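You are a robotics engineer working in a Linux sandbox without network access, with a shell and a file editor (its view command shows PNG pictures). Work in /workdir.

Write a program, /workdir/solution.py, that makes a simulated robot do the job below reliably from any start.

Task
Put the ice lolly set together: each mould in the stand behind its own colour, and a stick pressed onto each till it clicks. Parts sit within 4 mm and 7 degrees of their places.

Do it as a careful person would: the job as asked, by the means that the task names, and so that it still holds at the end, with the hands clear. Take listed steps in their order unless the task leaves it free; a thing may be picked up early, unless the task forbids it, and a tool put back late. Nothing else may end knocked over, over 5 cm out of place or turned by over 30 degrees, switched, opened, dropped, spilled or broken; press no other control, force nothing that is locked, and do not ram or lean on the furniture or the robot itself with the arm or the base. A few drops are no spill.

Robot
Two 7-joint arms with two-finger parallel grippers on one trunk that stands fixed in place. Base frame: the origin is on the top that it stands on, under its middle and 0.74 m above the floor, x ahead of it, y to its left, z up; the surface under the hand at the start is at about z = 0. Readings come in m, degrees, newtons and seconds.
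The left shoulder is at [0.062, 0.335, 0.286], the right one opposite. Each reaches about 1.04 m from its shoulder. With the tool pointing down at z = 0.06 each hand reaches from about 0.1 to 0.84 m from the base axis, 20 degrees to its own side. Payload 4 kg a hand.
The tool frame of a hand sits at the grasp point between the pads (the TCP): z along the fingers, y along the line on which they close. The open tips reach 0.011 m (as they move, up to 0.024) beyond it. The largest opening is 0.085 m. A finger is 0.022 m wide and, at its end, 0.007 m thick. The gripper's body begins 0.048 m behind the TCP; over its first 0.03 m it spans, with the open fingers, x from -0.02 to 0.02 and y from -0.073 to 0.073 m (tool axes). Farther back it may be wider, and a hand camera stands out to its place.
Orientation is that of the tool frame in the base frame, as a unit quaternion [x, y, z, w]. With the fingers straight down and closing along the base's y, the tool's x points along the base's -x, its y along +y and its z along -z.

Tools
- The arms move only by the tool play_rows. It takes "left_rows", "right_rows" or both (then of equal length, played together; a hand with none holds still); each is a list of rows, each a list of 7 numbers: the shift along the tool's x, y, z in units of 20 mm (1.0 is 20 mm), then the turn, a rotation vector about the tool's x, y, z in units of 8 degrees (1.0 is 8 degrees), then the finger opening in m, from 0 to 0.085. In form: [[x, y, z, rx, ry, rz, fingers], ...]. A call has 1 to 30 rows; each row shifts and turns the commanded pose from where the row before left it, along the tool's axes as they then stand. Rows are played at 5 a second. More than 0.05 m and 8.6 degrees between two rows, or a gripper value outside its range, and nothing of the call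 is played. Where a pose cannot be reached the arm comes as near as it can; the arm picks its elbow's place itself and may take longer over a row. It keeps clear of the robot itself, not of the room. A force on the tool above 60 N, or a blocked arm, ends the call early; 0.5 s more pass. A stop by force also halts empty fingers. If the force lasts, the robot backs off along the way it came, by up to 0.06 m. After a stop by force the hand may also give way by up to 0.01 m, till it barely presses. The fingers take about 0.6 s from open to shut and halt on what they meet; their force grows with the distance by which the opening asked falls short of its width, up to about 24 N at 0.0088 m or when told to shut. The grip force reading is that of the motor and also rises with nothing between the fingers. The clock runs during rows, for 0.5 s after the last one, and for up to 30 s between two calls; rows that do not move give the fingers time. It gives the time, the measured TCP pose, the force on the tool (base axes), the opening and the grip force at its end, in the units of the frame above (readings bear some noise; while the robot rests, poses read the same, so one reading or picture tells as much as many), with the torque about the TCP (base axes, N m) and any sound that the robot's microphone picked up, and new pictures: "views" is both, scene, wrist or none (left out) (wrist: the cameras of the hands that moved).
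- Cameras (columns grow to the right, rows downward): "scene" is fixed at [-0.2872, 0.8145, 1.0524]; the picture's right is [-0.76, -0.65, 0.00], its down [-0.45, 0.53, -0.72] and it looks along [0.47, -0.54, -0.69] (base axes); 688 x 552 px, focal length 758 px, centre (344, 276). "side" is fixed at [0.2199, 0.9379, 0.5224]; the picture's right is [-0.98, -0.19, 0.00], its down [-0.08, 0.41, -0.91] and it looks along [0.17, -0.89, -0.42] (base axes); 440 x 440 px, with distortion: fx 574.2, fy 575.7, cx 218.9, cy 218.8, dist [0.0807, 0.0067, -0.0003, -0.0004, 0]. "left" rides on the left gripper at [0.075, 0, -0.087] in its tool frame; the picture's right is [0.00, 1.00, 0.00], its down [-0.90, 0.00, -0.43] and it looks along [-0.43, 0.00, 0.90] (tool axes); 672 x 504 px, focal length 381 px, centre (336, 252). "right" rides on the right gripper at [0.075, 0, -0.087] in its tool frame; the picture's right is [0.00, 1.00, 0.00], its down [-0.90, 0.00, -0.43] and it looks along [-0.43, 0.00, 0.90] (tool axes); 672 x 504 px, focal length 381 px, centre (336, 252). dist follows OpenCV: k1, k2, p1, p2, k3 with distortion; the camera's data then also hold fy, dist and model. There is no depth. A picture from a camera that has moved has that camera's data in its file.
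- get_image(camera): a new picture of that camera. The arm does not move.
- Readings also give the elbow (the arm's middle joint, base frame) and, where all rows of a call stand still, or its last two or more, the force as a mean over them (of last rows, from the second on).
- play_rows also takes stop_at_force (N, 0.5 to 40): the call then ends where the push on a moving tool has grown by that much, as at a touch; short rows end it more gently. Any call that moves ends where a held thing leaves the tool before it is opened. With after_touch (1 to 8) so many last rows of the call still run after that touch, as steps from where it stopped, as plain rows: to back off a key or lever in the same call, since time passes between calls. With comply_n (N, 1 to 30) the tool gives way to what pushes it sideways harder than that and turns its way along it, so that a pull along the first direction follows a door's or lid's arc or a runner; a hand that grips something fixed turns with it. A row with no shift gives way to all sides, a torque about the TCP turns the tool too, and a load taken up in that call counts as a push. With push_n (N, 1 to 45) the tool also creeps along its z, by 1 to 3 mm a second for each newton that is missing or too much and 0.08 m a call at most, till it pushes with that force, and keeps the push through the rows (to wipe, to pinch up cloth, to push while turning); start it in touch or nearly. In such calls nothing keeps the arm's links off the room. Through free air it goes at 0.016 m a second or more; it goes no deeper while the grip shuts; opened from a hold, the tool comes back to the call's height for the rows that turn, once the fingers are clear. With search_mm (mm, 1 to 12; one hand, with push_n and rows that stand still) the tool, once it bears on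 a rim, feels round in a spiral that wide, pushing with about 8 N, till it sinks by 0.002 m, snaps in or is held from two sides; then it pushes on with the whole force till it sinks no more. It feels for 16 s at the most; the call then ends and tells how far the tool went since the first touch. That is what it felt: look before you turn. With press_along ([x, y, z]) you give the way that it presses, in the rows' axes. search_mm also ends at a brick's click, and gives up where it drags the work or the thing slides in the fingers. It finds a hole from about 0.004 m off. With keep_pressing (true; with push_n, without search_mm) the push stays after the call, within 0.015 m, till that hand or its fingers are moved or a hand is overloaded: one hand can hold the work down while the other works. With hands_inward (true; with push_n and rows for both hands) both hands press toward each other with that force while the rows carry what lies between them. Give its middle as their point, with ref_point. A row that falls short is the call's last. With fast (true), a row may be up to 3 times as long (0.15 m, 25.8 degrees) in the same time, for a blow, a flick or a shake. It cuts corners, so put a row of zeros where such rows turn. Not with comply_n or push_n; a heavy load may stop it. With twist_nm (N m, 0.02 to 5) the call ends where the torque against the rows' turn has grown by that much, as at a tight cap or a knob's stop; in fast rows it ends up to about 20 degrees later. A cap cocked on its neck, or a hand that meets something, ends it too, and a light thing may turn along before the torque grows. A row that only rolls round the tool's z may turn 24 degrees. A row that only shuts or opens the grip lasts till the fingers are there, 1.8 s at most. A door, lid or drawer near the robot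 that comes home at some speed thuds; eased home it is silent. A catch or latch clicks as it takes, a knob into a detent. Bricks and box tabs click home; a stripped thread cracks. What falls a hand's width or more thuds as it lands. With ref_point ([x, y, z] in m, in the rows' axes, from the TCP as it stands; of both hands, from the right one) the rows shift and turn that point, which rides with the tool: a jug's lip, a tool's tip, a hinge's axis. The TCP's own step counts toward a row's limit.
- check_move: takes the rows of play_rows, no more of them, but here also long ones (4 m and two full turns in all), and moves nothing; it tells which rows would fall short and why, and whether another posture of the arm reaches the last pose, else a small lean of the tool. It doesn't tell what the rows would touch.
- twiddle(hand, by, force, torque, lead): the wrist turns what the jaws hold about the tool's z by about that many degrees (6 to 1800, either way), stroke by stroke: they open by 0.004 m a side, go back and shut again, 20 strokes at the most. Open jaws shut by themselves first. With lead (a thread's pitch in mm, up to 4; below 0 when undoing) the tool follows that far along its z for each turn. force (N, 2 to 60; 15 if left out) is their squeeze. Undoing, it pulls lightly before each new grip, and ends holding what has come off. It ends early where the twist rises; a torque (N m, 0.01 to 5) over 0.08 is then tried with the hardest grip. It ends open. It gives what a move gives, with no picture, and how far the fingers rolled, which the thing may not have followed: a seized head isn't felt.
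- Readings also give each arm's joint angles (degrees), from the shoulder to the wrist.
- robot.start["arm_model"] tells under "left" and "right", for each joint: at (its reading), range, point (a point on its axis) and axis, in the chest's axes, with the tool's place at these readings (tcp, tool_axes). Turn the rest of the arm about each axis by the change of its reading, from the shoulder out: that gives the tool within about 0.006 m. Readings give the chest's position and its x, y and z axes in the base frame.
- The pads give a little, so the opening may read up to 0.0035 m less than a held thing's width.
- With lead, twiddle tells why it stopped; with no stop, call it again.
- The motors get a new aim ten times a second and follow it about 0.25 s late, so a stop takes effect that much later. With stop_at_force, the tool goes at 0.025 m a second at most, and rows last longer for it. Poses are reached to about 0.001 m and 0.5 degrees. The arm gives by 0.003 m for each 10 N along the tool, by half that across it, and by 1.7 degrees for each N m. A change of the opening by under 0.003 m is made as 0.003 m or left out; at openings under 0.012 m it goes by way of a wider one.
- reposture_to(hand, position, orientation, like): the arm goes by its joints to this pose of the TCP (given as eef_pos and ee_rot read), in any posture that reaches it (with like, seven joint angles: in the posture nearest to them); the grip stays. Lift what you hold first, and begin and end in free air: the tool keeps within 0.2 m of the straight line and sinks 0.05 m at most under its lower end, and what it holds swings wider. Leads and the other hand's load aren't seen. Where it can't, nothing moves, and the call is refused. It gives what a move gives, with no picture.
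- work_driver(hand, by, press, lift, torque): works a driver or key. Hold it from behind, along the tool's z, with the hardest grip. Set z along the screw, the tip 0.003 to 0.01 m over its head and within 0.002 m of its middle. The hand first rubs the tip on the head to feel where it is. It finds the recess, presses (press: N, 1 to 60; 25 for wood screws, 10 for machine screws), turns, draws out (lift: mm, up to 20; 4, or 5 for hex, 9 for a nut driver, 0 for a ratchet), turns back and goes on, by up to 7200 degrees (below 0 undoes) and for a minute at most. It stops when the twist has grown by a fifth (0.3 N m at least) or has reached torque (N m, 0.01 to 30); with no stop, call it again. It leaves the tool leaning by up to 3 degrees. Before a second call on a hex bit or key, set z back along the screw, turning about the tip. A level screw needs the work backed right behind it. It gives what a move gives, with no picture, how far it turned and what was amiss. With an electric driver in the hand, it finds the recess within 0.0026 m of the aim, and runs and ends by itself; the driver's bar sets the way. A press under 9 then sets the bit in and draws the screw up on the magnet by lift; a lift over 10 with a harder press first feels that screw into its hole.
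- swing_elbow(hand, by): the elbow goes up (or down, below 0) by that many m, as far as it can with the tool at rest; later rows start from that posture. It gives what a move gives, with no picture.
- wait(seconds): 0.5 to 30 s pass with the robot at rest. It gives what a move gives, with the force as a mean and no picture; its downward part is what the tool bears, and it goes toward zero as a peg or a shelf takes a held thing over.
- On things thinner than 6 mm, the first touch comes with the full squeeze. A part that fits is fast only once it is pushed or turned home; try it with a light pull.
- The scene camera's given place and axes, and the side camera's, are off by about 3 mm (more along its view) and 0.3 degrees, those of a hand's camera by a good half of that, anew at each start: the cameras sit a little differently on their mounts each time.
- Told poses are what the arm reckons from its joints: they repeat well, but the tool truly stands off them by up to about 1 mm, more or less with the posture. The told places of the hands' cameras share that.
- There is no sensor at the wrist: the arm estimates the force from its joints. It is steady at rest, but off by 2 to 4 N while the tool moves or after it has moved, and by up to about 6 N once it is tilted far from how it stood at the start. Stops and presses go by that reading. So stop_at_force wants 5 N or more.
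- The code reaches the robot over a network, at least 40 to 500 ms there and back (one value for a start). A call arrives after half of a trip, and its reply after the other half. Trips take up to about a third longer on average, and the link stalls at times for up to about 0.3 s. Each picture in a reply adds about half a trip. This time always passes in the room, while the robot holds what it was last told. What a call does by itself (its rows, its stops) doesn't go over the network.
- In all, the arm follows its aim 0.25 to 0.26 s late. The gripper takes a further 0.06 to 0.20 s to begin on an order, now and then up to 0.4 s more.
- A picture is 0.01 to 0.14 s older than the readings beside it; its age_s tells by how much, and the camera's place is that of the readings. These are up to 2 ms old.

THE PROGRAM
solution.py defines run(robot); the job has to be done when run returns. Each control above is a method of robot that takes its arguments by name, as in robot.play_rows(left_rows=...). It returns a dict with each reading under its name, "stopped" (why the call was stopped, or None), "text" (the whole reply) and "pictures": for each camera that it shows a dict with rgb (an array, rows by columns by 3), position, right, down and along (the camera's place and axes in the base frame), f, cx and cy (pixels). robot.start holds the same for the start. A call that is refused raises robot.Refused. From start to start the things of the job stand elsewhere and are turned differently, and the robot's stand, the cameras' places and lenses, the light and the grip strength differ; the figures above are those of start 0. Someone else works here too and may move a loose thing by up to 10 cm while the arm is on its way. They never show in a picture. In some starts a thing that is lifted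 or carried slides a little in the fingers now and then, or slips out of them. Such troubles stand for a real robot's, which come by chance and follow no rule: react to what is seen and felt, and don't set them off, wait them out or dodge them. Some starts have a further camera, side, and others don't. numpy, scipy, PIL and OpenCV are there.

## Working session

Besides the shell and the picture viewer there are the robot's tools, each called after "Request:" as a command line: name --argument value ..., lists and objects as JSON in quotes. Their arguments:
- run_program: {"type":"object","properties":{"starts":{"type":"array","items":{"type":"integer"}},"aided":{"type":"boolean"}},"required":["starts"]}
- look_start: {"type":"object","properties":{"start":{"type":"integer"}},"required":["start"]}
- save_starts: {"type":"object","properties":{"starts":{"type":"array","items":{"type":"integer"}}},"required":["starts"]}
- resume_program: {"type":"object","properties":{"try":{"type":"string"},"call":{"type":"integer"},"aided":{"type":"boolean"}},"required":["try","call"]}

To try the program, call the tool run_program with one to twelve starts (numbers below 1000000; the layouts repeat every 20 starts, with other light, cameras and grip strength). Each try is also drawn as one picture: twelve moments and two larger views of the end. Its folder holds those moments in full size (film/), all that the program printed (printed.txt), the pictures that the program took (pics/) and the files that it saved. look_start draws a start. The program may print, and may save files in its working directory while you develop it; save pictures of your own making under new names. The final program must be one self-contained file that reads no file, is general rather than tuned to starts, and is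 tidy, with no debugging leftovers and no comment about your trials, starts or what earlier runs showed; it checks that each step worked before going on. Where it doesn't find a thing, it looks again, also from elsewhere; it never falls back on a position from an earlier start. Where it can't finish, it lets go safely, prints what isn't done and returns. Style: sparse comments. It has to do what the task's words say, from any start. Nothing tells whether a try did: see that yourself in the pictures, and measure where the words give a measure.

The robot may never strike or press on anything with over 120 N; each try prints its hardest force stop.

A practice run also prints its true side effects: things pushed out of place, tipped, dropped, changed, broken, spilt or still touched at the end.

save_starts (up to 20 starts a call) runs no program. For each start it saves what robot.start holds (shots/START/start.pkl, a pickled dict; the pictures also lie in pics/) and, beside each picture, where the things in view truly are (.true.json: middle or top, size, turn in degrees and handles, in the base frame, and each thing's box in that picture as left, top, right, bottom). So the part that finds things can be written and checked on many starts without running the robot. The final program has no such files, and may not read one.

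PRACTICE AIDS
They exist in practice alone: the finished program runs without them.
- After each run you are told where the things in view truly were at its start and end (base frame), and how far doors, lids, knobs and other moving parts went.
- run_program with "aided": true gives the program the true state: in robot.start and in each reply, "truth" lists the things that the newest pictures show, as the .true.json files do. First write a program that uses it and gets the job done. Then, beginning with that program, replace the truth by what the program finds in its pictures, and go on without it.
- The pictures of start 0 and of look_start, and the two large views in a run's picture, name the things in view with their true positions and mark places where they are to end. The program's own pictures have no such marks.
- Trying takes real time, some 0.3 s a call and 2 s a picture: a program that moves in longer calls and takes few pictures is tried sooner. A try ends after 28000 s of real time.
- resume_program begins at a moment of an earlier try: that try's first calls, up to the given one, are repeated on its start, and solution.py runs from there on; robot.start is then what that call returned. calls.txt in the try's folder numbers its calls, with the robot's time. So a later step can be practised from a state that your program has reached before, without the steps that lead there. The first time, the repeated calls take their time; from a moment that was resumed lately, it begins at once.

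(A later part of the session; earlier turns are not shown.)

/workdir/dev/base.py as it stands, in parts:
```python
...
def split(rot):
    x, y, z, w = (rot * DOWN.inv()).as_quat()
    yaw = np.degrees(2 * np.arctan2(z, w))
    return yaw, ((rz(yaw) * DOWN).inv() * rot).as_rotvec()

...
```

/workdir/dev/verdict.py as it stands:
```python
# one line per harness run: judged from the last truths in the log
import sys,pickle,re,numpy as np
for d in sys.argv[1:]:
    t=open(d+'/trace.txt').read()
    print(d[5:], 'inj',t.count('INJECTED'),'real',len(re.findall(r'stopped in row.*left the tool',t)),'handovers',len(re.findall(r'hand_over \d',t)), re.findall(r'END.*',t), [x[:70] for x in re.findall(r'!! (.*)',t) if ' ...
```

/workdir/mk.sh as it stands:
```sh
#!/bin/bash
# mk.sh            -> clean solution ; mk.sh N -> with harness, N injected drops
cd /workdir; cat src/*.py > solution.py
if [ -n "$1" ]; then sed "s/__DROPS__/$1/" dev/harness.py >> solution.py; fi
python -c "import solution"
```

```bash
cd /workdir; python dev/verdict.py runs/030*; for d in runs/030*; do python - $d <<'E'
import sys,re,numpy as np
t=open(sys.argv[1]+'/trace.txt').read()
def errs(k): 
    return np.array([[float(x) for x in m.split()] for m in re.findall(k+r'.*err \[([^\]]*)\]',t)])
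a=errs('measure_load'); b=errs('refresh')
sc=[float(x.split(',')[-1]) for x in re.findall(r'refresh \S+ \w+ \[([^\]]*)\]',t)]
pl=[float(x.split(',')[-1]) for x in re.findall(r'\] place \d\S+ \[([^\]]*)\]',t)]
print(sys.argv[1], 'held',np.abs(a).max(0),'refresh',np.abs(b).max(0),'min refresh',min(sc),'min placed',min(pl),'snaps',t.count('snap'))
E
done; du -sh runs; df -h . | tail -1
```

```text
030_start1000 inj 0 real 0 handovers 0 ['END [] 316.9 cpu 17'] [] []
030_start202 inj 0 real 0 handovers 0 ['END [] 364.2 cpu 17'] [] []
030_start238 inj 0 real 0 handovers 0 ['END [] 319.2 cpu 18'] [] []
030_start241 inj 0 real 0 handovers 0 ['END [] 365.0 cpu 17'] [] []
030_start252 inj 0 real 0 handovers 0 ['END [] 315.5 cpu 17'] [] []
030_start259 inj 0 real 0 handovers 0 ['END [] 384.2 cpu 24'] [] []
runs/030_start1000 held [0.7 0.8 1.2] refresh [0.9 0.8 0.9] min refresh 0.35 min placed 0.47 snaps 8
runs/030_start202 held [1.3 1.3 1.5] refresh [1.3 1.6 3.1] min refresh 0.43 min placed 0.49 snaps 8
runs/030_start238 held [0.9 1.  1.1] refresh [0.9 0.7 1.1] min refresh 0.37 min placed 0.46 snaps 8
runs/030_start241 held [0.9 1.3 0.6] refresh [1.9 1.1 1. ] min refresh 0.39 min placed 0.5 snaps 8
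runs/030_start252 held [1.3 1.2 1.8] refresh [0.8 0.9 1.6] min refresh 0.42 min placed 0.5 snaps 8
runs/030_start259 held [2.4 1.  1.1] refresh [2.2 2.4 4.5] min refresh 0.32 min placed 0.5 snaps 8
4.5G	runs
/dev/vda        252G  7.2G   74G   9% /
```

```bash
cd /workdir && ./mk.sh 3
```

```text
(no output)
```

Request:
run_program --starts '[300,303,305,307,309,311,314,316]' --aided true

```text
start 300: the program ran to its end; ended at 654 s after 237 calls; force stops 0; side effects: none; picture: runs/031_start300/film.png
truly, at the start (base frame, m): lolly stand middle [0.332, 0.122, 0.031], turned 53.0 degrees; red lolly mould middle [0.395, 0.41, 0.052], turned -90.0 degrees; yellow lolly mould middle [0.271, 0.31, 0.052], turned -19.0 degrees; green lolly mould middle [0.26, 0.393, 0.052], turned 168.0 degrees; purple lolly mould middle [0.4, 0.31, 0.052], turned -90.0 degrees; lolly stick middle [0.27, -0.16, 0.063], turned 0.0 degrees; lolly stick middle [0.317, -0.16, 0.063], turned 0.0 degrees; lolly stick middle [0.363, -0.16, 0.063], turned 0.0 degrees; lolly stick middle [0.41, -0.16, 0.063], turned 0.0 degrees; lolly set leaflet middle [0.601, 0.285, 0.133], turned -91.0 degrees; stick rest middle [0.34, -0.16, 0.039], turned -90.0 degrees; teal prep board middle [0.34, 0.1, 0.004], turned -90.0 degrees
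truly, at the end (base frame, m): lolly stand middle [0.332, 0.123, 0.031], turned 53.0 degrees; red lolly mould middle [0.284, 0.058, 0.057], turned -127.0 degrees; yellow lolly mould middle [0.316, 0.101, 0.057], turned -127.0 degrees; green lolly mould middle [0.349, 0.144, 0.057], turned 53.0 degrees; purple lolly mould middle [0.381, 0.188, 0.057], turned 53.0 degrees; lolly stick middle [0.349, 0.144, 0.092], turned 54.0 degrees; lolly stick middle [0.284, 0.058, 0.092], turned 53.0 degrees; lolly stick middle [0.316, 0.101, 0.092], turned 53.0 degrees; lolly stick middle [0.381, 0.188, 0.092], turned 54.0 degrees; lolly set leaflet middle [0.601, 0.285, 0.133], turned -91.0 degrees; stick rest middle [0.34, -0.16, 0.039], turned -90.0 degrees
Looking again: a part slipped out of the fingers.
Looking again: a part slipped out of the fingers.
Looking again: a thing is not where it was.
Looking again: a part slipped out of the fingers.
The set is put together.

start 303: the program ran to its end; ended at 573 s after 228 calls; force stops 0; side effects: none; picture: runs/031_start303/film.png
truly, at the start (base frame, m): lolly stand middle [0.348, 0.036, 0.031], turned 108.0 degrees; red lolly mould middle [0.391, 0.31, 0.052], turned -91.0 degrees; yellow lolly mould middle [0.299, 0.234, 0.052], turned -173.0 degrees; green lolly mould middle [0.276, 0.301, 0.052], turned -91.0 degrees; purple lolly mould middle [0.395, 0.21, 0.052], turned -91.0 degrees; lolly stick middle [0.261, -0.259, 0.063], turned -1.0 degrees; lolly stick middle [0.307, -0.259, 0.063], turned -1.0 degrees; lolly stick middle [0.354, -0.26, 0.063], turned -1.0 degrees; lolly stick middle [0.401, -0.26, 0.063], turned -1.0 degrees; stick rest middle [0.331, -0.26, 0.039], turned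 -91.0 degrees; lolly set leaflet middle [0.595, 0.205, 0.133], turned -91.0 degrees; teal prep board middle [0.333, 0.0, 0.004], turned -91.0 degrees
truly, at the end (base frame, m): lolly stand middle [0.348, 0.036, 0.031], turned 108.0 degrees; red lolly mould middle [0.372, -0.041, 0.057], turned -72.0 degrees; yellow lolly mould middle [0.356, 0.012, 0.057], turned -72.0 degrees; green lolly mould middle [0.34, 0.062, 0.057], turned -72.0 degrees; purple lolly mould middle [0.323, 0.113, 0.057], turned -72.0 degrees; lolly stick middle [0.323, 0.113, 0.092], turned 107.0 degrees; lolly stick middle [0.356, 0.012, 0.092], turned -72.0 degrees; lolly stick middle [0.372, -0.041, 0.092], turned -72.0 degrees; lolly stick middle [0.34, 0.062, 0.092], turned -72.0 degrees; stick rest middle [0.33, -0.26, 0.039], turned -91.0 degrees; lolly set leaflet middle [0.595, 0.205, 0.133], turned -91.0 degrees
Looking again: a part slipped out of the fingers.
Looking again: a part slipped out of the fingers.
Looking again: a part slipped out of the fingers.
The set is put together.

start 305: the program ran to its end; ended at 791 s after 293 calls; force stops 0; side effects: none; picture: runs/031_start305/film.png
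truly, at the start (base frame, m): lolly stand middle [0.282, 0.147, 0.031], turned 2.0 degrees; red lolly mould middle [0.345, 0.41, 0.052], turned -90.0 degrees; yellow lolly mould middle [0.244, 0.334, 0.052], turned -123.0 degrees; green lolly mould middle [0.23, 0.4, 0.052], turned -90.0 degrees; purple lolly mould middle [0.35, 0.31, 0.052], turned -90.0 degrees; lolly stick middle [0.22, -0.16, 0.063], turned 0.0 degrees; lolly stick middle [0.267, -0.16, 0.063], turned 0.0 degrees; lolly stick middle [0.313, -0.16, 0.063], turned 0.0 degrees; lolly stick middle [0.36, -0.16, 0.063], turned 0.0 degrees; lolly set leaflet middle [0.554, 0.278, 0.133], turned -91.0 degrees; stick rest middle [0.29, -0.16, 0.039], turned -90.0 degrees; teal prep board middle [0.29, 0.1, 0.004], turned -90.0 degrees
truly, at the end (base frame, m): lolly stand middle [0.282, 0.147, 0.031], turned 2.0 degrees; red lolly mould middle [0.201, 0.145, 0.057], turned -178.0 degrees; yellow lolly mould middle [0.255, 0.147, 0.057], turned -178.0 degrees; green lolly mould middle [0.308, 0.149, 0.057], turned -178.0 degrees; purple lolly mould middle [0.363, 0.152, 0.057], turned 2.0 degrees; lolly stick middle [0.308, 0.149, 0.092], turned 2.0 degrees; lolly stick middle [0.201, 0.145, 0.092], turned 2.0 degrees; lolly stick middle [0.255, 0.147, 0.092], turned 3.0 degrees; lolly stick middle [0.363, 0.152, 0.092], turned 2.0 degrees; lolly set leaflet middle [0.554, 0.278, 0.133], turned -91.0 degrees; stick rest middle [0.29, -0.16, 0.039], turned -90.0 degrees
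Looking again: a part slipped out of the fingers.
Looking again: a part slipped out of the fingers.
Looking again: a part slipped out of the fingers.
Looking again: a part slipped out of the fingers.
Looking again: a part slipped out of the fingers.
The set is put together.

start 307: the program ran to its end; ended at 656 s after 257 calls; force stops 0; side effects: none; picture: runs/031_start307/film.png
truly, at the start (base frame, m): lolly stand middle [0.323, 0.004, 0.031], turned -88.0 degrees; red lolly mould middle [0.369, 0.316, 0.052], turned -88.0 degrees; yellow lolly mould middle [0.262, 0.203, 0.052], turned -88.0 degrees; green lolly mould middle [0.254, 0.303, 0.052], turned -88.0 degrees; purple lolly mould middle [0.377, 0.216, 0.052], turned -88.0 degrees; lolly stick middle [0.26, -0.257, 0.063], turned 2.0 degrees; lolly stick middle [0.307, -0.256, 0.063], turned 2.0 degrees; lolly stick middle [0.354, -0.255, 0.063], turned 2.0 degrees; lolly stick middle [0.4, -0.253, 0.063], turned 2.0 degrees; lolly set leaflet middle [0.593, 0.131, 0.133], turned -90.0 degrees; stick rest middle [0.33, -0.255, 0.039], turned -88.0 degrees; teal prep board middle [0.323, 0.004, 0.004], turned -88.0 degrees
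truly, at the end (base frame, m): lolly stand middle [0.323, 0.005, 0.031], turned -88.0 degrees; red lolly mould middle [0.32, 0.086, 0.057], turned -88.0 degrees; yellow lolly mould middle [0.322, 0.032, 0.057], turned 92.0 degrees; green lolly mould middle [0.324, -0.022, 0.057], turned -88.0 degrees; purple lolly mould middle [0.326, -0.076, 0.057], turned -88.0 degrees; lolly stick middle [0.326, -0.076, 0.092], turned -89.0 degrees; lolly stick middle [0.32, 0.086, 0.092], turned -89.0 degrees; lolly stick middle [0.322, 0.032, 0.092], turned -89.0 degrees; lolly stick middle [0.324, -0.022, 0.092], turned 92.0 degrees; stick rest middle [0.331, -0.255, 0.039], turned -89.0 degrees
Looking again: a part slipped out of the fingers.
Looking again: a part slipped out of the fingers.
Looking again: a part slipped out of the fingers.
The set is put together.

start 309: the program ran to its end; ended at 429 s after 195 calls; force stops 0; side effects: none; picture: runs/031_start309/film.png
truly, at the start (base frame, m): lolly stand middle [0.328, 0.022, 0.031], turned 75.0 degrees; red lolly mould middle [0.395, 0.31, 0.052], turned -90.0 degrees; yellow lolly mould middle [0.268, 0.218, 0.052], turned -41.0 degrees; green lolly mould middle [0.283, 0.31, 0.052], turned 147.0 degrees; purple lolly mould middle [0.4, 0.21, 0.052], turned -90.0 degrees; lolly stick middle [0.27, -0.26, 0.063], turned 0.0 degrees; lolly stick middle [0.317, -0.26, 0.063], turned 0.0 degrees; lolly stick middle [0.363, -0.26, 0.063], turned 0.0 degrees; lolly stick middle [0.41, -0.26, 0.063], turned 0.0 degrees; lolly set leaflet middle [0.595, 0.217, 0.133], turned -88.0 degrees; stick rest middle [0.34, -0.26, 0.039], turned -90.0 degrees; teal prep board middle [0.34, 0.0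, 0.004], turned -90.0 degrees
truly, at the end (base frame, m): lolly stand middle [0.327, 0.022, 0.031], turned 75.0 degrees; red lolly mould middle [0.305, -0.056, 0.057], turned -105.0 degrees; yellow lolly mould middle [0.32, -0.004, 0.057], turned -105.0 degrees; green lolly mould middle [0.334, 0.049, 0.057], turned 75.0 degrees; purple lolly mould middle [0.348, 0.101, 0.057], turned -105.0 degrees; lolly stick middle [0.334, 0.049, 0.092], turned -105.0 degrees; lolly stick middle [0.305, -0.056, 0.092], turned -105.0 degrees; lolly stick middle [0.32, -0.004, 0.092], turned -105.0 degrees; lolly stick middle [0.348, 0.101, 0.092], turned -105.0 degrees; stick rest middle [0.339, -0.26, 0.039], turned -90.0 degrees; lolly set leaflet middle [0.595, 0.217, 0.133], turned -88.0 degrees
Looking again: a part slipped out of the fingers.
Looking again: a part slipped out of the fingers.
The set is put together.

start 311: the program ran to its end; ended at 557 s after 239 calls; force stops 0; side effects: none; picture: runs/031_start311/film.png
truly, at the start (base frame, m): lolly stand middle [0.29, 0.1, 0.031], turned -90.0 degrees; red lolly mould middle [0.345, 0.41, 0.052], turned -90.0 degrees; yellow lolly mould middle [0.249, 0.32, 0.052], turned -161.0 degrees; green lolly mould middle [0.23, 0.4, 0.052], turned -90.0 degrees; purple lolly mould middle [0.35, 0.31, 0.052], turned -90.0 degrees; lolly stick middle [0.22, -0.16, 0.063], turned 0.0 degrees; lolly stick middle [0.267, -0.16, 0.063], turned 0.0 degrees; lolly stick middle [0.313, -0.16, 0.063], turned 0.0 degrees; lolly stick middle [0.36, -0.16, 0.063], turned 0.0 degrees; lolly set leaflet middle [0.555, 0.23, 0.133], turned -90.0 degrees; stick rest middle [0.29, -0.16, 0.039], turned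 -90.0 degrees; teal prep board middle [0.29, 0.1, 0.004], turned -90.0 degrees
truly, at the end (base frame, m): lolly stand middle [0.29, 0.1, 0.031], turned -90.0 degrees; red lolly mould middle [0.289, 0.181, 0.057], turned -90.0 degrees; yellow lolly mould middle [0.289, 0.127, 0.057], turned -90.0 degrees; green lolly mould middle [0.291, 0.073, 0.057], turned -90.0 degrees; purple lolly mould middle [0.291, 0.019, 0.057], turned 90.0 degrees; lolly stick middle [0.291, 0.073, 0.092], turned -90.0 degrees; lolly stick middle [0.289, 0.181, 0.092], turned -90.0 degrees; lolly stick middle [0.289, 0.127, 0.092], turned -90.0 degrees; lolly stick middle [0.291, 0.019, 0.092], turned -90.0 degrees; lolly set leaflet middle [0.555, 0.23, 0.133], turned -90.0 degrees; stick rest middle [0.29, -0.16, 0.039], turned -90.0 degrees
Looking again: a part slipped out of the fingers.
Looking again: a part slipped out of the fingers.
Looking again: a part slipped out of the fingers.
The set is put together.

start 314: the program ran to its end; ended at 299 s after 145 calls; force stops 0; side effects: none; picture: runs/031_start314/film.png
truly, at the start (base frame, m): lolly stand middle [0.345, 0.018, 0.031], turned 62.0 degrees; red lolly mould middle [0.384, 0.296, 0.052], turned -90.0 degrees; yellow lolly mould middle [0.275, 0.185, 0.052], turned -90.0 degrees; green lolly mould middle [0.269, 0.285, 0.052], turned -90.0 degrees; purple lolly mould middle [0.377, 0.181, 0.052], turned 90.0 degrees; lolly stick middle [0.263, -0.275, 0.063], turned 0.0 degrees; lolly stick middle [0.31, -0.275, 0.063], turned 0.0 degrees; lolly stick middle [0.357, -0.274, 0.063], turned 0.0 degrees; lolly stick middle [0.403, -0.274, 0.063], turned 0.0 degrees; lolly set leaflet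 middle [0.599, 0.187, 0.133], turned -88.0 degrees; teal prep board middle [0.332, -0.014, 0.004], turned -90.0 degrees; stick rest middle [0.333, -0.274, 0.039], turned -90.0 degrees
truly, at the end (base frame, m): lolly stand middle [0.344, 0.018, 0.031], turned 62.0 degrees; red lolly mould middle [0.305, -0.052, 0.057], turned -118.0 degrees; yellow lolly mould middle [0.331, -0.005, 0.057], turned -118.0 degrees; green lolly mould middle [0.357, 0.043, 0.057], turned -118.0 degrees; purple lolly mould middle [0.383, 0.09, 0.057], turned 62.0 degrees; lolly stick middle [0.383, 0.09, 0.092], turned 63.0 degrees; lolly stick middle [0.331, -0.005, 0.092], turned -119.0 degrees; lolly stick middle [0.305, -0.052, 0.092], turned -117.0 degrees; lolly stick middle [0.357, 0.043, 0.092], turned -118.0 degrees; stick rest middle [0.332, -0.274, 0.039], turned -89.0 degrees
The set is put together.

start 316: the program ran to its end; ended at 617 s after 223 calls; force stops 0; side effects: none; picture: runs/031_start316/film.png
truly, at the start (base frame, m): lolly stand middle [0.289, 0.033, 0.031], turned -17.0 degrees; red lolly mould middle [0.361, 0.344, 0.052], turned 158.0 degrees; yellow lolly mould middle [0.235, 0.25, 0.052], turned -90.0 degrees; green lolly mould middle [0.231, 0.36, 0.052], turned 0.0 degrees; purple lolly mould middle [0.35, 0.26, 0.052], turned -90.0 degrees; lolly stick middle [0.22, -0.21, 0.063], turned 0.0 degrees; lolly stick middle [0.267, -0.21, 0.063], turned 0.0 degrees; lolly stick middle [0.313, -0.21, 0.063], turned 0.0 degrees; lolly stick middle [0.36, -0.21, 0.063], turned 0.0 degrees; lolly set leaflet middle [0.546, 0.278, 0.133], turned -89.0 degrees; stick rest middle [0.29, -0.21, 0.039], turned -90.0 degrees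; teal prep board middle [0.29, 0.05, 0.004], turned -90.0 degrees
truly, at the end (base frame, m): lolly stand middle [0.289, 0.032, 0.031], turned -18.0 degrees; red lolly mould middle [0.213, 0.057, 0.057], turned -17.0 degrees; yellow lolly mould middle [0.264, 0.041, 0.057], turned 163.0 degrees; green lolly mould middle [0.316, 0.024, 0.057], turned 162.0 degrees; purple lolly mould middle [0.367, 0.008, 0.057], turned 163.0 degrees; lolly stick middle [0.316, 0.024, 0.092], turned -17.0 degrees; lolly stick middle [0.213, 0.057, 0.092], turned -17.0 degrees; lolly stick middle [0.264, 0.041, 0.092], turned -18.0 degrees; lolly stick middle [0.367, 0.008, 0.092], turned -17.0 degrees; lolly set leaflet middle [0.546, 0.278, 0.133], turned -89.0 degrees; stick rest middle [0.29, -0.21, 0.039], turned -90.0 degrees
Looking again: a part slipped out of the fingers.
Looking again: a part slipped out of the fingers.
Looking again: a part slipped out of the fingers.
The set is put together.
```

```bash
cd /workdir; python dev/verdict.py runs/031*; grep -n -B14 -A12 "not where it was" runs/031_start300/trace.txt | cut -c1-220
```

```text
031_start300 inj 3 real 0 handovers 1 ['END [] 653.8 cpu 72'] ["[84] refresh Trouble('a thing is not where it was')"] []
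031_start303 inj 3 real 0 handovers 2 ['END [] 573.1 cpu 63'] [] []
031_start305 inj 3 real 2 handovers 2 ['END [] 790.5 cpu 120'] [] []
031_start307 inj 3 real 0 handovers 3 ['END [] 656.2 cpu 76'] [] []
031_start309 inj 2 real 0 handovers 1 ['END [] 429.3 cpu 37'] [] []
031_start311 inj 3 real 0 handovers 2 ['END [] 557.0 cpu 68'] [] []
031_start314 inj 0 real 0 handovers 0 ['END [] 299.1 cpu 19'] [] []
031_start316 inj 3 real 0 handovers 1 ['END [] 617.1 cpu 58'] [] []
26-158s [56] pick purple left w 0.024 cost 2.0 top False lean 2 open 0.046
27-  [58] refresh 0.0s purple [0.55] err [0.8 0.5 0.5] tilt 88
28-  [61] pick 0.2s w 0.0243 [-30  50 -55 119  64  46 -40]
29-  [61] plan_meeting 2.0s (0.3500,-0.0800,0.2000) yaw 90 tilt 150
30-179s [61] hand_over left
31-   INJECTED DROP
32-   [63] play_rows the held thing left the tool {}
33-  !! [63] go Trouble('a part slipped out of the fingers')
34-  [74] recognise 5.5s views 4 spots 1 order rygp [0.52, 0.54, 0.71, 0.76, 0.46, 0.47, 0.48, 0.47, 0.01, 0.01, 0.06, 0.09, 0.51, 0.5, 0.16, 0.0, 0.62, 0.62]
35-      purple (0.3941,0.0364,0.0280) yaw 24 tilt 88 err [1.1 0.4 0. ] tilt 88 parts 8
36-  [82] recognise 9.1s views 7 spots 1 order rygp [0.49, 0.53, 0.63, 0.67, 0.49, 0.45, 0.46, 0.49, 0.03, 0.0, 0.06, 0.06, 0.51, 0.52, 0.1, 0.6, 0.6, 0.6]
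37-      purple (0.3938,0.0363,0.0280) yaw 24 tilt 89 err [0.8 0.3 0. ] tilt 88 parts 8
38-  [82] plan_pick 0.1s purple True
39-256s [82] pick purple left w 0.024 cost 2.3 top False lean 2 open 0.046
40:  !! [84] refresh Trouble('a thing is not where it was')
41-  [93] recognise 5.9s views 4 spots 1 order rygp [0.01, 0.54, 0.57, 0.7, 0.76, 0.44, 0.45, 0.45, 0.48, 0.01, 0.01, 0.05, 0.09, 0.49, 0.49, 0.16, 0.01, 0.68, 0.68]
42-      purple (0.3938,-0.0195,0.0274) yaw 23 tilt 88 err [ 0.8 -0.5 -0.6] tilt 88 parts 8
43-  [99] recognise 8.6s views 7 spots 1 order rygp [0.51, 0.54, 0.62, 0.68, 0.46, 0.45, 0.45, 0.47, 0.03, 0.01, 0.07, 0.08, 0.49, 0.49, 0.12, 0.63, 0.63, 0.63]
44-      purple (0.3935,-0.0192,0.0280) yaw 23 tilt 88 err [ 0.5 -0.2  0. ] tilt 88 parts 8
45-  [99] plan_pick 0.1s purple True
46-314s [99] pick purple right w 0.024 cost 2.0 top False lean 2 open 0.046
47-  [102] refresh 0.0s purple [0.53] err [0.  0.3 0. ] tilt 88
48-  [105] pick 0.2s w 0.0243 [ 27  46 -31 103  38  42  31]
49-  [105] plan_meeting 2.6s (0.3500,-0.0800,0.2000) yaw 120 tilt 125
50-342s [105] hand_over right
51-  [108] measure_load 0.1s [-21.    0.1   9.7] [0.54, 0.55] err [-0.8  1.   0.1] tilt 35
52-  [110] refresh 0.0s purple [0.66] err [-0.4 -0.1  0.7] tilt 35
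```

```bash
cd /workdir && ./mk.sh && awk 'length>120{print FILENAME": "FNR}' solution.py; python - <<'E'
import re,ast,collections
s=open('solution.py').read()
names=collections.Counter(re.findall(r'[A-Za-z_]\w*',s))
t=ast.parse(s); defs=set()
for n in ast.walk(t):
    if isinstance(n,(ast.FunctionDef,ast.ClassDef)): defs.add(n.name)
    if isinstance(n,ast.Name) and isinstance(n.ctx,ast.Store): defs.add(n.id)
    if isinstance(n,ast.Attribute) and isinstance(n.ctx,ast.Store): defs.add(n.attr)
    if isinstance(n,ast.arg): defs.add(n.arg)
    if isinstance(n,ast.alias): defs.add(n.asname or n.name)
print([d for d in defs if names[d]<2])
print([l for l in s.splitlines() if '#' in l])
print(re.findall(r'truth|open\(|pickle|imwrite',s), len(s.splitlines()))
E
python -m pyflakes solution.py 2>&1 | head
```

```text
['__matmul__', 'run', '__call__']
['# ---------------------------------------------------------------- geometry', '# Parts have their origin in their middle, z up, x across their narrow side; furniture has it on its foot.', '# ---------------------------------------------------------------- seeing', '# ---------------------------------------------------------------- moving', '# Closing direction, width there, height on the part, angles from its top, how far the tips pass its axis, cost.', '# ---------------------------------------------------------------- the job', '    # ---- getting about', '    # ---- looking', '    # ---- planning', '    # ---- handling', '        if self.host(part):  # white on white from above, so the stand tells its place']
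[] 1383
python3.13: No module named pyflakes
```

```bash
cd /workdir && cp solution.py dev/clean_b.py; md5sum solution.py; grep -c harness solution.py
```

```text
8c42e969f24da2597267e619166786c4  solution.py
0
```

Request:
run_program --starts '[1010,1011,1012,1013,1014,1015,1016,1017,1018,1019]'

```text
start 1010: the program ran to its end; ended at 339 s after 152 calls; force stops 0; side effects: none; picture: runs/032_start1010/film.png
truly, at the start (base frame, m): lolly stand middle [0.33, 0.082, 0.031], turned -26.0 degrees; red lolly mould middle [0.401, 0.317, 0.052], turned -128.0 degrees; yellow lolly mould middle [0.294, 0.211, 0.052], turned 115.0 degrees; green lolly mould middle [0.28, 0.3, 0.052], turned -90.0 degrees; purple lolly mould middle [0.4, 0.21, 0.052], turned -90.0 degrees; lolly stick middle [0.27, -0.26, 0.063], turned 0.0 degrees; lolly stick middle [0.317, -0.26, 0.063], turned 0.0 degrees; lolly stick middle [0.363, -0.26, 0.063], turned 0.0 degrees; lolly stick middle [0.41, -0.26, 0.063], turned 0.0 degrees; lolly set leaflet middle [0.588, 0.2, 0.133], turned -90.0 degrees; stick rest middle [0.34, -0.26, 0.039], turned -90.0 degrees; teal prep board middle [0.34, 0.0, 0.004], turned -90.0 degrees
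truly, at the end (base frame, m): lolly stand middle [0.33, 0.082, 0.031], turned -26.0 degrees; red lolly mould middle [0.257, 0.117, 0.057], turned 154.0 degrees; yellow lolly mould middle [0.306, 0.094, 0.057], turned -26.0 degrees; green lolly mould middle [0.355, 0.071, 0.057], turned 155.0 degrees; purple lolly mould middle [0.403, 0.048, 0.057], turned 154.0 degrees; lolly stick middle [0.355, 0.071, 0.092], turned -26.0 degrees; lolly stick middle [0.257, 0.117, 0.092], turned -26.0 degrees; lolly stick middle [0.306, 0.094, 0.092], turned -26.0 degrees; lolly stick middle [0.403, 0.048, 0.092], turned -26.0 degrees; stick rest middle [0.34, -0.26, 0.039], turned -90.0 degrees; lolly set leaflet middle [0.588, 0.2, 0.133], turned -90.0 degrees
The set is put together.

start 1011: the program ran to its end; ended at 444 s after 186 calls; force stops 0; side effects: none; picture: runs/032_start1011/film.png
truly, at the start (base frame, m): lolly stand middle [0.29, 0.1, 0.031], turned -90.0 degrees; red lolly mould middle [0.345, 0.41, 0.052], turned -90.0 degrees; yellow lolly mould middle [0.249, 0.32, 0.052], turned -161.0 degrees; green lolly mould middle [0.23, 0.4, 0.052], turned -90.0 degrees; purple lolly mould middle [0.35, 0.31, 0.052], turned -90.0 degrees; lolly stick middle [0.22, -0.16, 0.063], turned 0.0 degrees; lolly stick middle [0.267, -0.16, 0.063], turned 0.0 degrees; lolly stick middle [0.313, -0.16, 0.063], turned 0.0 degrees; lolly stick middle [0.36, -0.16, 0.063], turned 0.0 degrees; stick rest middle [0.29, -0.16, 0.039], turned -90.0 degrees; teal prep board middle [0.29, 0.1, 0.004], turned -90.0 degrees; lolly set leaflet middle [0.555, 0.23, 0.133], turned -90.0 degrees
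truly, at the end (base frame, m): lolly stand middle [0.29, 0.1, 0.031], turned -90.0 degrees; red lolly mould middle [0.29, 0.181, 0.057], turned -90.0 degrees; yellow lolly mould middle [0.291, 0.127, 0.057], turned 90.0 degrees; green lolly mould middle [0.289, 0.073, 0.057], turned -90.0 degrees; purple lolly mould middle [0.289, 0.019, 0.057], turned -90.0 degrees; lolly stick middle [0.289, 0.073, 0.092], turned -90.0 degrees; lolly stick middle [0.29, 0.181, 0.092], turned -90.0 degrees; lolly stick middle [0.291, 0.127, 0.092], turned -90.0 degrees; lolly stick middle [0.289, 0.019, 0.092], turned -89.0 degrees; lolly set leaflet middle [0.555, 0.23, 0.133], turned -90.0 degrees; stick rest middle [0.29, -0.16, 0.039], turned -90.0 degrees
Looking again: a part slipped out of the fingers.
The set is put together.

start 1012: the program ran to its end; ended at 365 s after 152 calls; force stops 0; side effects: none; picture: runs/032_start1012/film.png
truly, at the start (base frame, m): lolly stand middle [0.337, 0.12, 0.031], turned -161.0 degrees; red lolly mould middle [0.382, 0.353, 0.052], turned -47.0 degrees; yellow lolly mould middle [0.285, 0.25, 0.052], turned -90.0 degrees; green lolly mould middle [0.271, 0.343, 0.052], turned -18.0 degrees; purple lolly mould middle [0.384, 0.275, 0.052], turned -29.0 degrees; lolly stick middle [0.27, -0.21, 0.063], turned 0.0 degrees; lolly stick middle [0.317, -0.21, 0.063], turned 0.0 degrees; lolly stick middle [0.363, -0.21, 0.063], turned 0.0 degrees; lolly stick middle [0.41, -0.21, 0.063], turned 0.0 degrees; lolly set leaflet middle [0.588, 0.25, 0.133], turned -90.0 degrees; stick rest middle [0.34, -0.21, 0.039], turned -90.0 degrees; teal prep board middle [0.34, 0.05, 0.004], turned -90.0 degrees
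truly, at the end (base frame, m): lolly stand middle [0.337, 0.121, 0.031], turned -161.0 degrees; red lolly mould middle [0.413, 0.148, 0.057], turned -162.0 degrees; yellow lolly mould middle [0.362, 0.131, 0.057], turned -161.0 degrees; green lolly mould middle [0.311, 0.113, 0.057], turned -161.0 degrees; purple lolly mould middle [0.26, 0.096, 0.057], turned -161.0 degrees; lolly stick middle [0.311, 0.113, 0.092], turned 19.0 degrees; lolly stick middle [0.413, 0.148, 0.092], turned 18.0 degrees; lolly stick middle [0.362, 0.131, 0.092], turned 19.0 degrees; lolly stick middle [0.26, 0.096, 0.092], turned 19.0 degrees; stick rest middle [0.34, -0.21, 0.039], turned -90.0 degrees; lolly set leaflet middle [0.588, 0.25, 0.133], turned -90.0 degrees
The set is put together.

start 1013: the program ran to its end; ended at 371 s after 149 calls; force stops 0; side effects: none; picture: runs/032_start1013/film.png
truly, at the start (base frame, m): lolly stand middle [0.316, 0.031, 0.031], turned -91.0 degrees; red lolly mould middle [0.374, 0.341, 0.052], turned -91.0 degrees; yellow lolly mould middle [0.244, 0.254, 0.052], turned -60.0 degrees; green lolly mould middle [0.244, 0.319, 0.052], turned 51.0 degrees; purple lolly mould middle [0.378, 0.24, 0.052], turned -91.0 degrees; lolly stick middle [0.244, -0.228, 0.063], turned -1.0 degrees; lolly stick middle [0.291, -0.229, 0.063], turned -1.0 degrees; lolly stick middle [0.337, -0.229, 0.063], turned -1.0 degrees; lolly stick middle [0.384, -0.23, 0.063], turned -1.0 degrees; stick rest middle [0.314, -0.229, 0.039], turned -91.0 degrees; lolly set leaflet middle [0.587, 0.319, 0.133], turned -91.0 degrees; teal prep board middle [0.316, 0.031, 0.004], turned -91.0 degrees
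truly, at the end (base frame, m): lolly stand middle [0.316, 0.031, 0.031], turned -90.0 degrees; red lolly mould middle [0.317, 0.113, 0.057], turned -90.0 degrees; yellow lolly mould middle [0.317, 0.059, 0.057], turned -91.0 degrees; green lolly mould middle [0.316, 0.004, 0.057], turned 89.0 degrees; purple lolly mould middle [0.316, -0.049, 0.057], turned -90.0 degrees; lolly stick middle [0.316, 0.004, 0.092], turned -91.0 degrees; lolly stick middle [0.317, 0.113, 0.092], turned -91.0 degrees; lolly stick middle [0.317, 0.059, 0.092], turned -91.0 degrees; lolly stick middle [0.316, -0.049, 0.092], turned -90.0 degrees; lolly set leaflet middle [0.587, 0.319, 0.133], turned -91.0 degrees; stick rest middle [0.313, -0.229, 0.039], turned -90.0 degrees
The set is put together.

start 1014: the program ran to its end; ended at 353 s after 149 calls; force stops 0; side effects: none; picture: runs/032_start1014/film.png
truly, at the start (base frame, m): lolly stand middle [0.345, 0.018, 0.031], turned 62.0 degrees; red lolly mould middle [0.384, 0.296, 0.052], turned -90.0 degrees; yellow lolly mould middle [0.275, 0.185, 0.052], turned -90.0 degrees; green lolly mould middle [0.269, 0.285, 0.052], turned -90.0 degrees; purple lolly mould middle [0.377, 0.181, 0.052], turned 90.0 degrees; lolly stick middle [0.263, -0.275, 0.063], turned 0.0 degrees; lolly stick middle [0.31, -0.275, 0.063], turned 0.0 degrees; lolly stick middle [0.357, -0.274, 0.063], turned 0.0 degrees; lolly stick middle [0.403, -0.274, 0.063], turned 0.0 degrees; lolly set leaflet middle [0.599, 0.187, 0.133], turned -88.0 degrees; stick rest middle [0.333, -0.274, 0.039], turned -90.0 degrees; teal prep board middle [0.332, -0.014, 0.004], turned -90.0 degrees
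truly, at the end (base frame, m): lolly stand middle [0.345, 0.018, 0.031], turned 62.0 degrees; red lolly mould middle [0.308, -0.053, 0.057], turned -118.0 degrees; yellow lolly mould middle [0.332, -0.005, 0.057], turned -118.0 degrees; green lolly mould middle [0.358, 0.043, 0.057], turned -118.0 degrees; purple lolly mould middle [0.384, 0.09, 0.057], turned 62.0 degrees; lolly stick middle [0.384, 0.09, 0.092], turned 62.0 degrees; lolly stick middle [0.332, -0.005, 0.092], turned -118.0 degrees; lolly stick middle [0.308, -0.053, 0.092], turned -118.0 degrees; lolly stick middle [0.358, 0.043, 0.092], turned -118.0 degrees; stick rest middle [0.334, -0.274, 0.039], turned -90.0 degrees
The set is put together.

start 1015: the program ran to its end; ended at 369 s after 161 calls; force stops 0; side effects: none; picture: runs/032_start1015/film.png
truly, at the start (base frame, m): lolly stand middle [0.273, 0.055, 0.031], turned -154.0 degrees; red lolly mould middle [0.345, 0.36, 0.052], turned -90.0 degrees; yellow lolly mould middle [0.235, 0.25, 0.052], turned -90.0 degrees; green lolly mould middle [0.242, 0.361, 0.052], turned 26.0 degrees; purple lolly mould middle [0.35, 0.26, 0.052], turned -90.0 degrees; lolly stick middle [0.22, -0.21, 0.063], turned 0.0 degrees; lolly stick middle [0.267, -0.21, 0.063], turned 0.0 degrees; lolly stick middle [0.313, -0.21, 0.063], turned 0.0 degrees; lolly stick middle [0.36, -0.21, 0.063], turned 0.0 degrees; lolly set leaflet middle [0.545, 0.267, 0.133], turned -92.0 degrees; stick rest middle [0.29, -0.21, 0.039], turned -90.0 degrees; teal prep board middle [0.29, 0.05, 0.004], turned -90.0 degrees
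truly, at the end (base frame, m): lolly stand middle [0.273, 0.055, 0.031], turned -154.0 degrees; red lolly mould middle [0.346, 0.091, 0.057], turned -154.0 degrees; yellow lolly mould middle [0.298, 0.068, 0.057], turned -154.0 degrees; green lolly mould middle [0.249, 0.043, 0.057], turned 26.0 degrees; purple lolly mould middle [0.2, 0.019, 0.057], turned -154.0 degrees; lolly stick middle [0.249, 0.043, 0.092], turned 27.0 degrees; lolly stick middle [0.346, 0.091, 0.092], turned 26.0 degrees; lolly stick middle [0.298, 0.068, 0.092], turned 26.0 degrees; lolly stick middle [0.2, 0.019, 0.092], turned 26.0 degrees; lolly set leaflet middle [0.545, 0.267, 0.133], turned -92.0 degrees; stick rest middle [0.29, -0.21, 0.039], turned -90.0 degrees
Looking again: a part slipped out of the fingers.
The set is put together.

start 1016: the program ran to its end; ended at 500 s after 190 calls; force stops 0; side effects: none; picture: runs/032_start1016/film.png
truly, at the start (base frame, m): lolly stand middle [0.289, 0.033, 0.031], turned -17.0 degrees; red lolly mould middle [0.361, 0.344, 0.052], turned 158.0 degrees; yellow lolly mould middle [0.235, 0.25, 0.052], turned -90.0 degrees; green lolly mould middle [0.231, 0.36, 0.052], turned 0.0 degrees; purple lolly mould middle [0.35, 0.26, 0.052], turned -90.0 degrees; lolly stick middle [0.22, -0.21, 0.063], turned 0.0 degrees; lolly stick middle [0.267, -0.21, 0.063], turned 0.0 degrees; lolly stick middle [0.313, -0.21, 0.063], turned 0.0 degrees; lolly stick middle [0.36, -0.21, 0.063], turned 0.0 degrees; lolly set leaflet middle [0.546, 0.277, 0.133], turned -90.0 degrees; teal prep board middle [0.29, 0.05, 0.004], turned -90.0 degrees; stick rest middle [0.29, -0.21, 0.039], turned -90.0 degrees
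truly, at the end (base frame, m): lolly stand middle [0.287, 0.033, 0.031], turned -17.0 degrees; red lolly mould middle [0.21, 0.057, 0.057], turned -17.0 degrees; yellow lolly mould middle [0.261, 0.04, 0.057], turned 163.0 degrees; green lolly mould middle [0.313, 0.025, 0.057], turned -17.0 degrees; purple lolly mould middle [0.364, 0.01, 0.057], turned -17.0 degrees; lolly stick middle [0.313, 0.025, 0.092], turned -17.0 degrees; lolly stick middle [0.21, 0.057, 0.092], turned -17.0 degrees; lolly stick middle [0.261, 0.04, 0.092], turned -17.0 degrees; lolly stick middle [0.364, 0.01, 0.092], turned -17.0 degrees; lolly set leaflet middle [0.546, 0.277, 0.133], turned -90.0 degrees; stick rest middle [0.289, -0.21, 0.039], turned -90.0 degrees
Looking again: a part slipped out of the fingers.
The set is put together.

start 1017: the program ran to its end; ended at 333 s after 149 calls; force stops 0; side effects: none; picture: runs/032_start1017/film.png
truly, at the start (base frame, m): lolly stand middle [0.32, 0.071, 0.031], turned -52.0 degrees; red lolly mould middle [0.395, 0.36, 0.052], turned -90.0 degrees; yellow lolly mould middle [0.297, 0.253, 0.052], turned 96.0 degrees; green lolly mould middle [0.28, 0.35, 0.052], turned -90.0 degrees; purple lolly mould middle [0.4, 0.26, 0.052], turned -90.0 degrees; lolly stick middle [0.27, -0.21, 0.063], turned 0.0 degrees; lolly stick middle [0.317, -0.21, 0.063], turned 0.0 degrees; lolly stick middle [0.363, -0.21, 0.063], turned 0.0 degrees; lolly stick middle [0.41, -0.21, 0.063], turned 0.0 degrees; lolly set leaflet middle [0.603, 0.249, 0.133], turned -91.0 degrees; stick rest middle [0.34, -0.21, 0.039], turned -90.0 degrees; teal prep board middle [0.34, 0.05, 0.004], turned -90.0 degrees
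truly, at the end (base frame, m): lolly stand middle [0.32, 0.071, 0.031], turned -52.0 degrees; red lolly mould middle [0.27, 0.135, 0.057], turned -53.0 degrees; yellow lolly mould middle [0.303, 0.093, 0.057], turned 128.0 degrees; green lolly mould middle [0.337, 0.051, 0.057], turned -52.0 degrees; purple lolly mould middle [0.371, 0.007, 0.057], turned -51.0 degrees; lolly stick middle [0.337, 0.051, 0.092], turned -51.0 degrees; lolly stick middle [0.27, 0.135, 0.092], turned -51.0 degrees; lolly stick middle [0.303, 0.093, 0.092], turned -52.0 degrees; lolly stick middle [0.371, 0.007, 0.092], turned -51.0 degrees; stick rest middle [0.34, -0.21, 0.039], turned -90.0 degrees; lolly set leaflet middle [0.603, 0.249, 0.133], turned -91.0 degrees
The set is put together.

start 1018: the program ran to its end; ended at 357 s after 158 calls; force stops 0; side effects: none; picture: runs/032_start1018/film.png
truly, at the start (base frame, m): lolly stand middle [0.329, 0.153, 0.031], turned -3.0 degrees; red lolly mould middle [0.395, 0.41, 0.052], turned -90.0 degrees; yellow lolly mould middle [0.284, 0.283, 0.052], turned 152.0 degrees; green lolly mould middle [0.273, 0.387, 0.052], turned -27.0 degrees; purple lolly mould middle [0.387, 0.294, 0.052], turned -71.0 degrees; lolly stick middle [0.27, -0.16, 0.063], turned 0.0 degrees; lolly stick middle [0.317, -0.16, 0.063], turned 0.0 degrees; lolly stick middle [0.363, -0.16, 0.063], turned 0.0 degrees; lolly stick middle [0.41, -0.16, 0.063], turned 0.0 degrees; lolly set leaflet middle [0.588, 0.3, 0.133], turned -90.0 degrees; stick rest middle [0.34, -0.16, 0.039], turned -90.0 degrees; teal prep board middle [0.34, 0.1, 0.004], turned -90.0 degrees
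truly, at the end (base frame, m): lolly stand middle [0.329, 0.154, 0.031], turned -3.0 degrees; red lolly mould middle [0.248, 0.16, 0.057], turned 177.0 degrees; yellow lolly mould middle [0.302, 0.155, 0.057], turned -3.0 degrees; green lolly mould middle [0.356, 0.153, 0.057], turned 177.0 degrees; purple lolly mould middle [0.41, 0.15, 0.057], turned 177.0 degrees; lolly stick middle [0.356, 0.153, 0.092], turned -3.0 degrees; lolly stick middle [0.248, 0.16, 0.092], turned -4.0 degrees; lolly stick middle [0.302, 0.155, 0.092], turned -4.0 degrees; lolly stick middle [0.41, 0.15, 0.092], turned -3.0 degrees; lolly set leaflet middle [0.588, 0.3, 0.133], turned -90.0 degrees; stick rest middle [0.34, -0.16, 0.039], turned -90.0 degrees
The set is put together.

start 1019: the program ran to its end; ended at 386 s after 168 calls; force stops 0; side effects: none; picture: runs/032_start1019/film.png
truly, at the start (base frame, m): lolly stand middle [0.275, 0.049, 0.031], turned -90.0 degrees; red lolly mould middle [0.329, 0.359, 0.052], turned -90.0 degrees; yellow lolly mould middle [0.2, 0.257, 0.052], turned 128.0 degrees; green lolly mould middle [0.219, 0.368, 0.052], turned 120.0 degrees; purple lolly mould middle [0.334, 0.259, 0.052], turned -90.0 degrees; lolly stick middle [0.206, -0.211, 0.063], turned 0.0 degrees; lolly stick middle [0.252, -0.211, 0.063], turned 0.0 degrees; lolly stick middle [0.299, -0.211, 0.063], turned 0.0 degrees; lolly stick middle [0.346, -0.211, 0.063], turned 0.0 degrees; lolly set leaflet middle [0.554, 0.284, 0.133], turned -90.0 degrees; stick rest middle [0.276, -0.211, 0.039], turned -90.0 degrees; teal prep board middle [0.275, 0.049, 0.004], turned -90.0 degrees
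truly, at the end (base frame, m): lolly stand middle [0.275, 0.05, 0.031], turned -90.0 degrees; red lolly mould middle [0.275, 0.131, 0.057], turned -90.0 degrees; yellow lolly mould middle [0.274, 0.077, 0.057], turned 90.0 degrees; green lolly mould middle [0.275, 0.022, 0.057], turned 90.0 degrees; purple lolly mould middle [0.274, -0.031, 0.057], turned -90.0 degrees; lolly stick middle [0.275, 0.022, 0.092], turned 90.0 degrees; lolly stick middle [0.275, 0.131, 0.092], turned -90.0 degrees; lolly stick middle [0.274, 0.077, 0.092], turned -90.0 degrees; lolly stick middle [0.274, -0.031, 0.092], turned -89.0 degrees; lolly set leaflet middle [0.554, 0.284, 0.133], turned -90.0 degrees; stick rest middle [0.275, -0.211, 0.039], turned -90.0 degrees
The set is put together.
```

```bash
cd /workdir; md5sum solution.py dev/clean_b.py; ls runs | tail -12; ls runs/032_start1016; cat runs/032_start1016/printed.txt | cut -c1-300; grep -c . runs/032_start1016/calls.txt; grep -il snap runs/032_start1016/*.txt; sed -n 60,70p runs/032_start1016/calls.txt | cut -c1-250
```

```text
8c42e969f24da2597267e619166786c4  solution.py
8c42e969f24da2597267e619166786c4  dev/clean_b.py
031_start314
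031_start316
032_start1010
032_start1011
032_start1012
032_start1013
032_start1014
032_start1015
032_start1016
032_start1017
032_start1018
032_start1019
calls.txt
film
film.png
pics
printed.txt
solution.py
Looking again: a part slipped out of the fingers.
The set is put together.
190
60 176.3 s get_image
61 177.9 s play_rows
62 181.0 s play_rows
63 182.3 s play_rows
64 183.4 s play_rows
65 185.1 s play_rows
66 191.5 s play_rows
67 195.3 s play_rows
68 195.5 s get_image
69 197.5 s play_rows
70 200.8 s play_rows
```

View /workdir/runs/032_start1016/film.png

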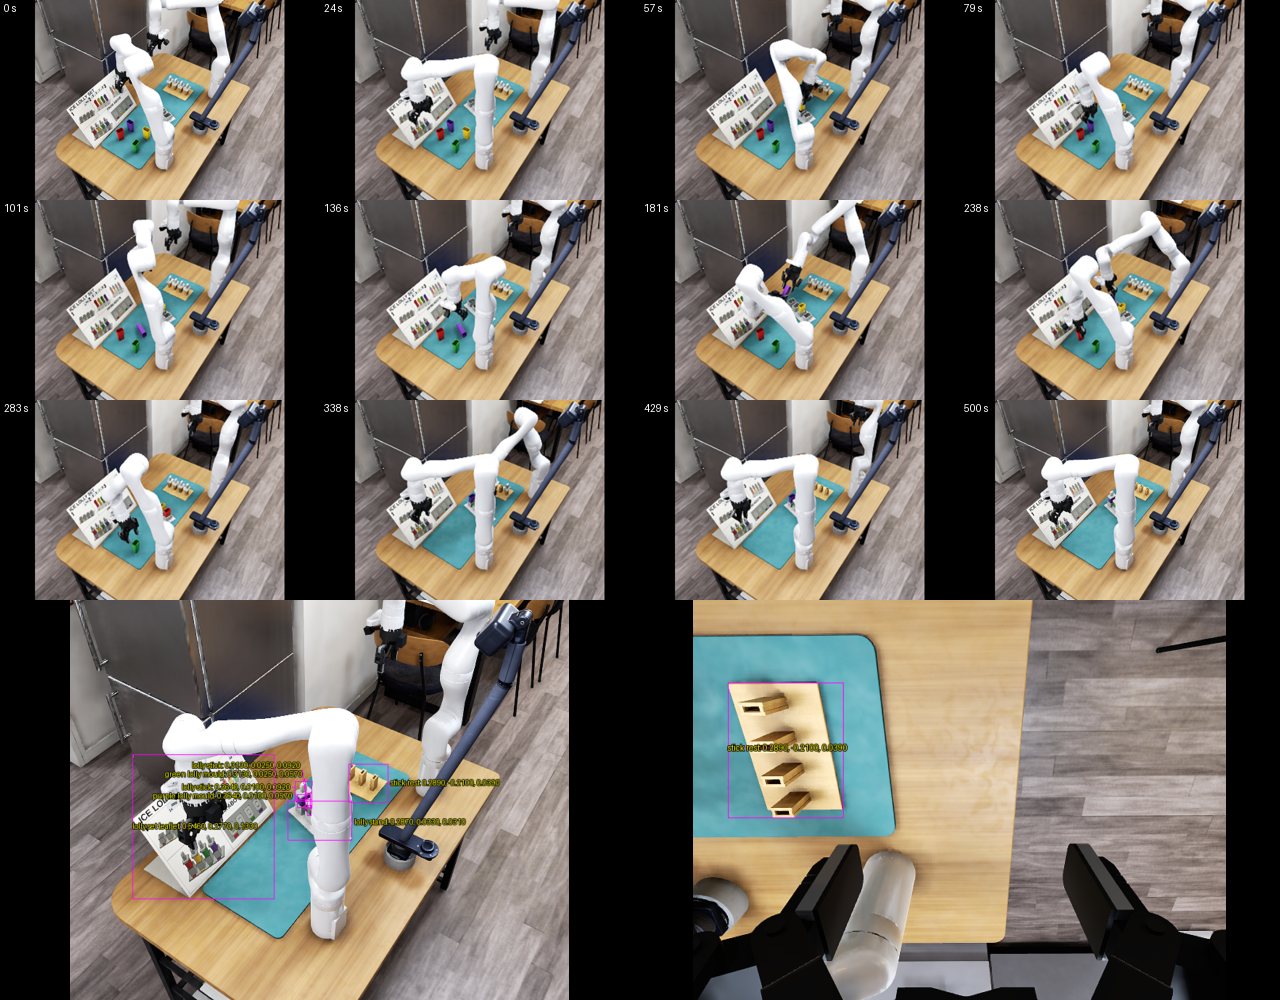

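```bash
cd /workdir && python - <<'E'
import glob,cv2,numpy as np
ims=[]
for d in sorted(glob.glob('runs/032_start*')):
    f=sorted(glob.glob(d+'/pics/*.png'))[-2]
    im=cv2.resize(cv2.imread(f),None,fx=.5,fy=.5,interpolation=cv2.INTER_AREA); cv2.putText(im,d[-4:],(5,22),0,.7,(255,0,255),2); ims.append(im)
ims+= [ims[0]*0]*2
cv2.imwrite('m0.png',np.vstack([np.hstack(ims[k:k+4]) for k in range(0,12,4)]))
E
```

```text
(no output)
```

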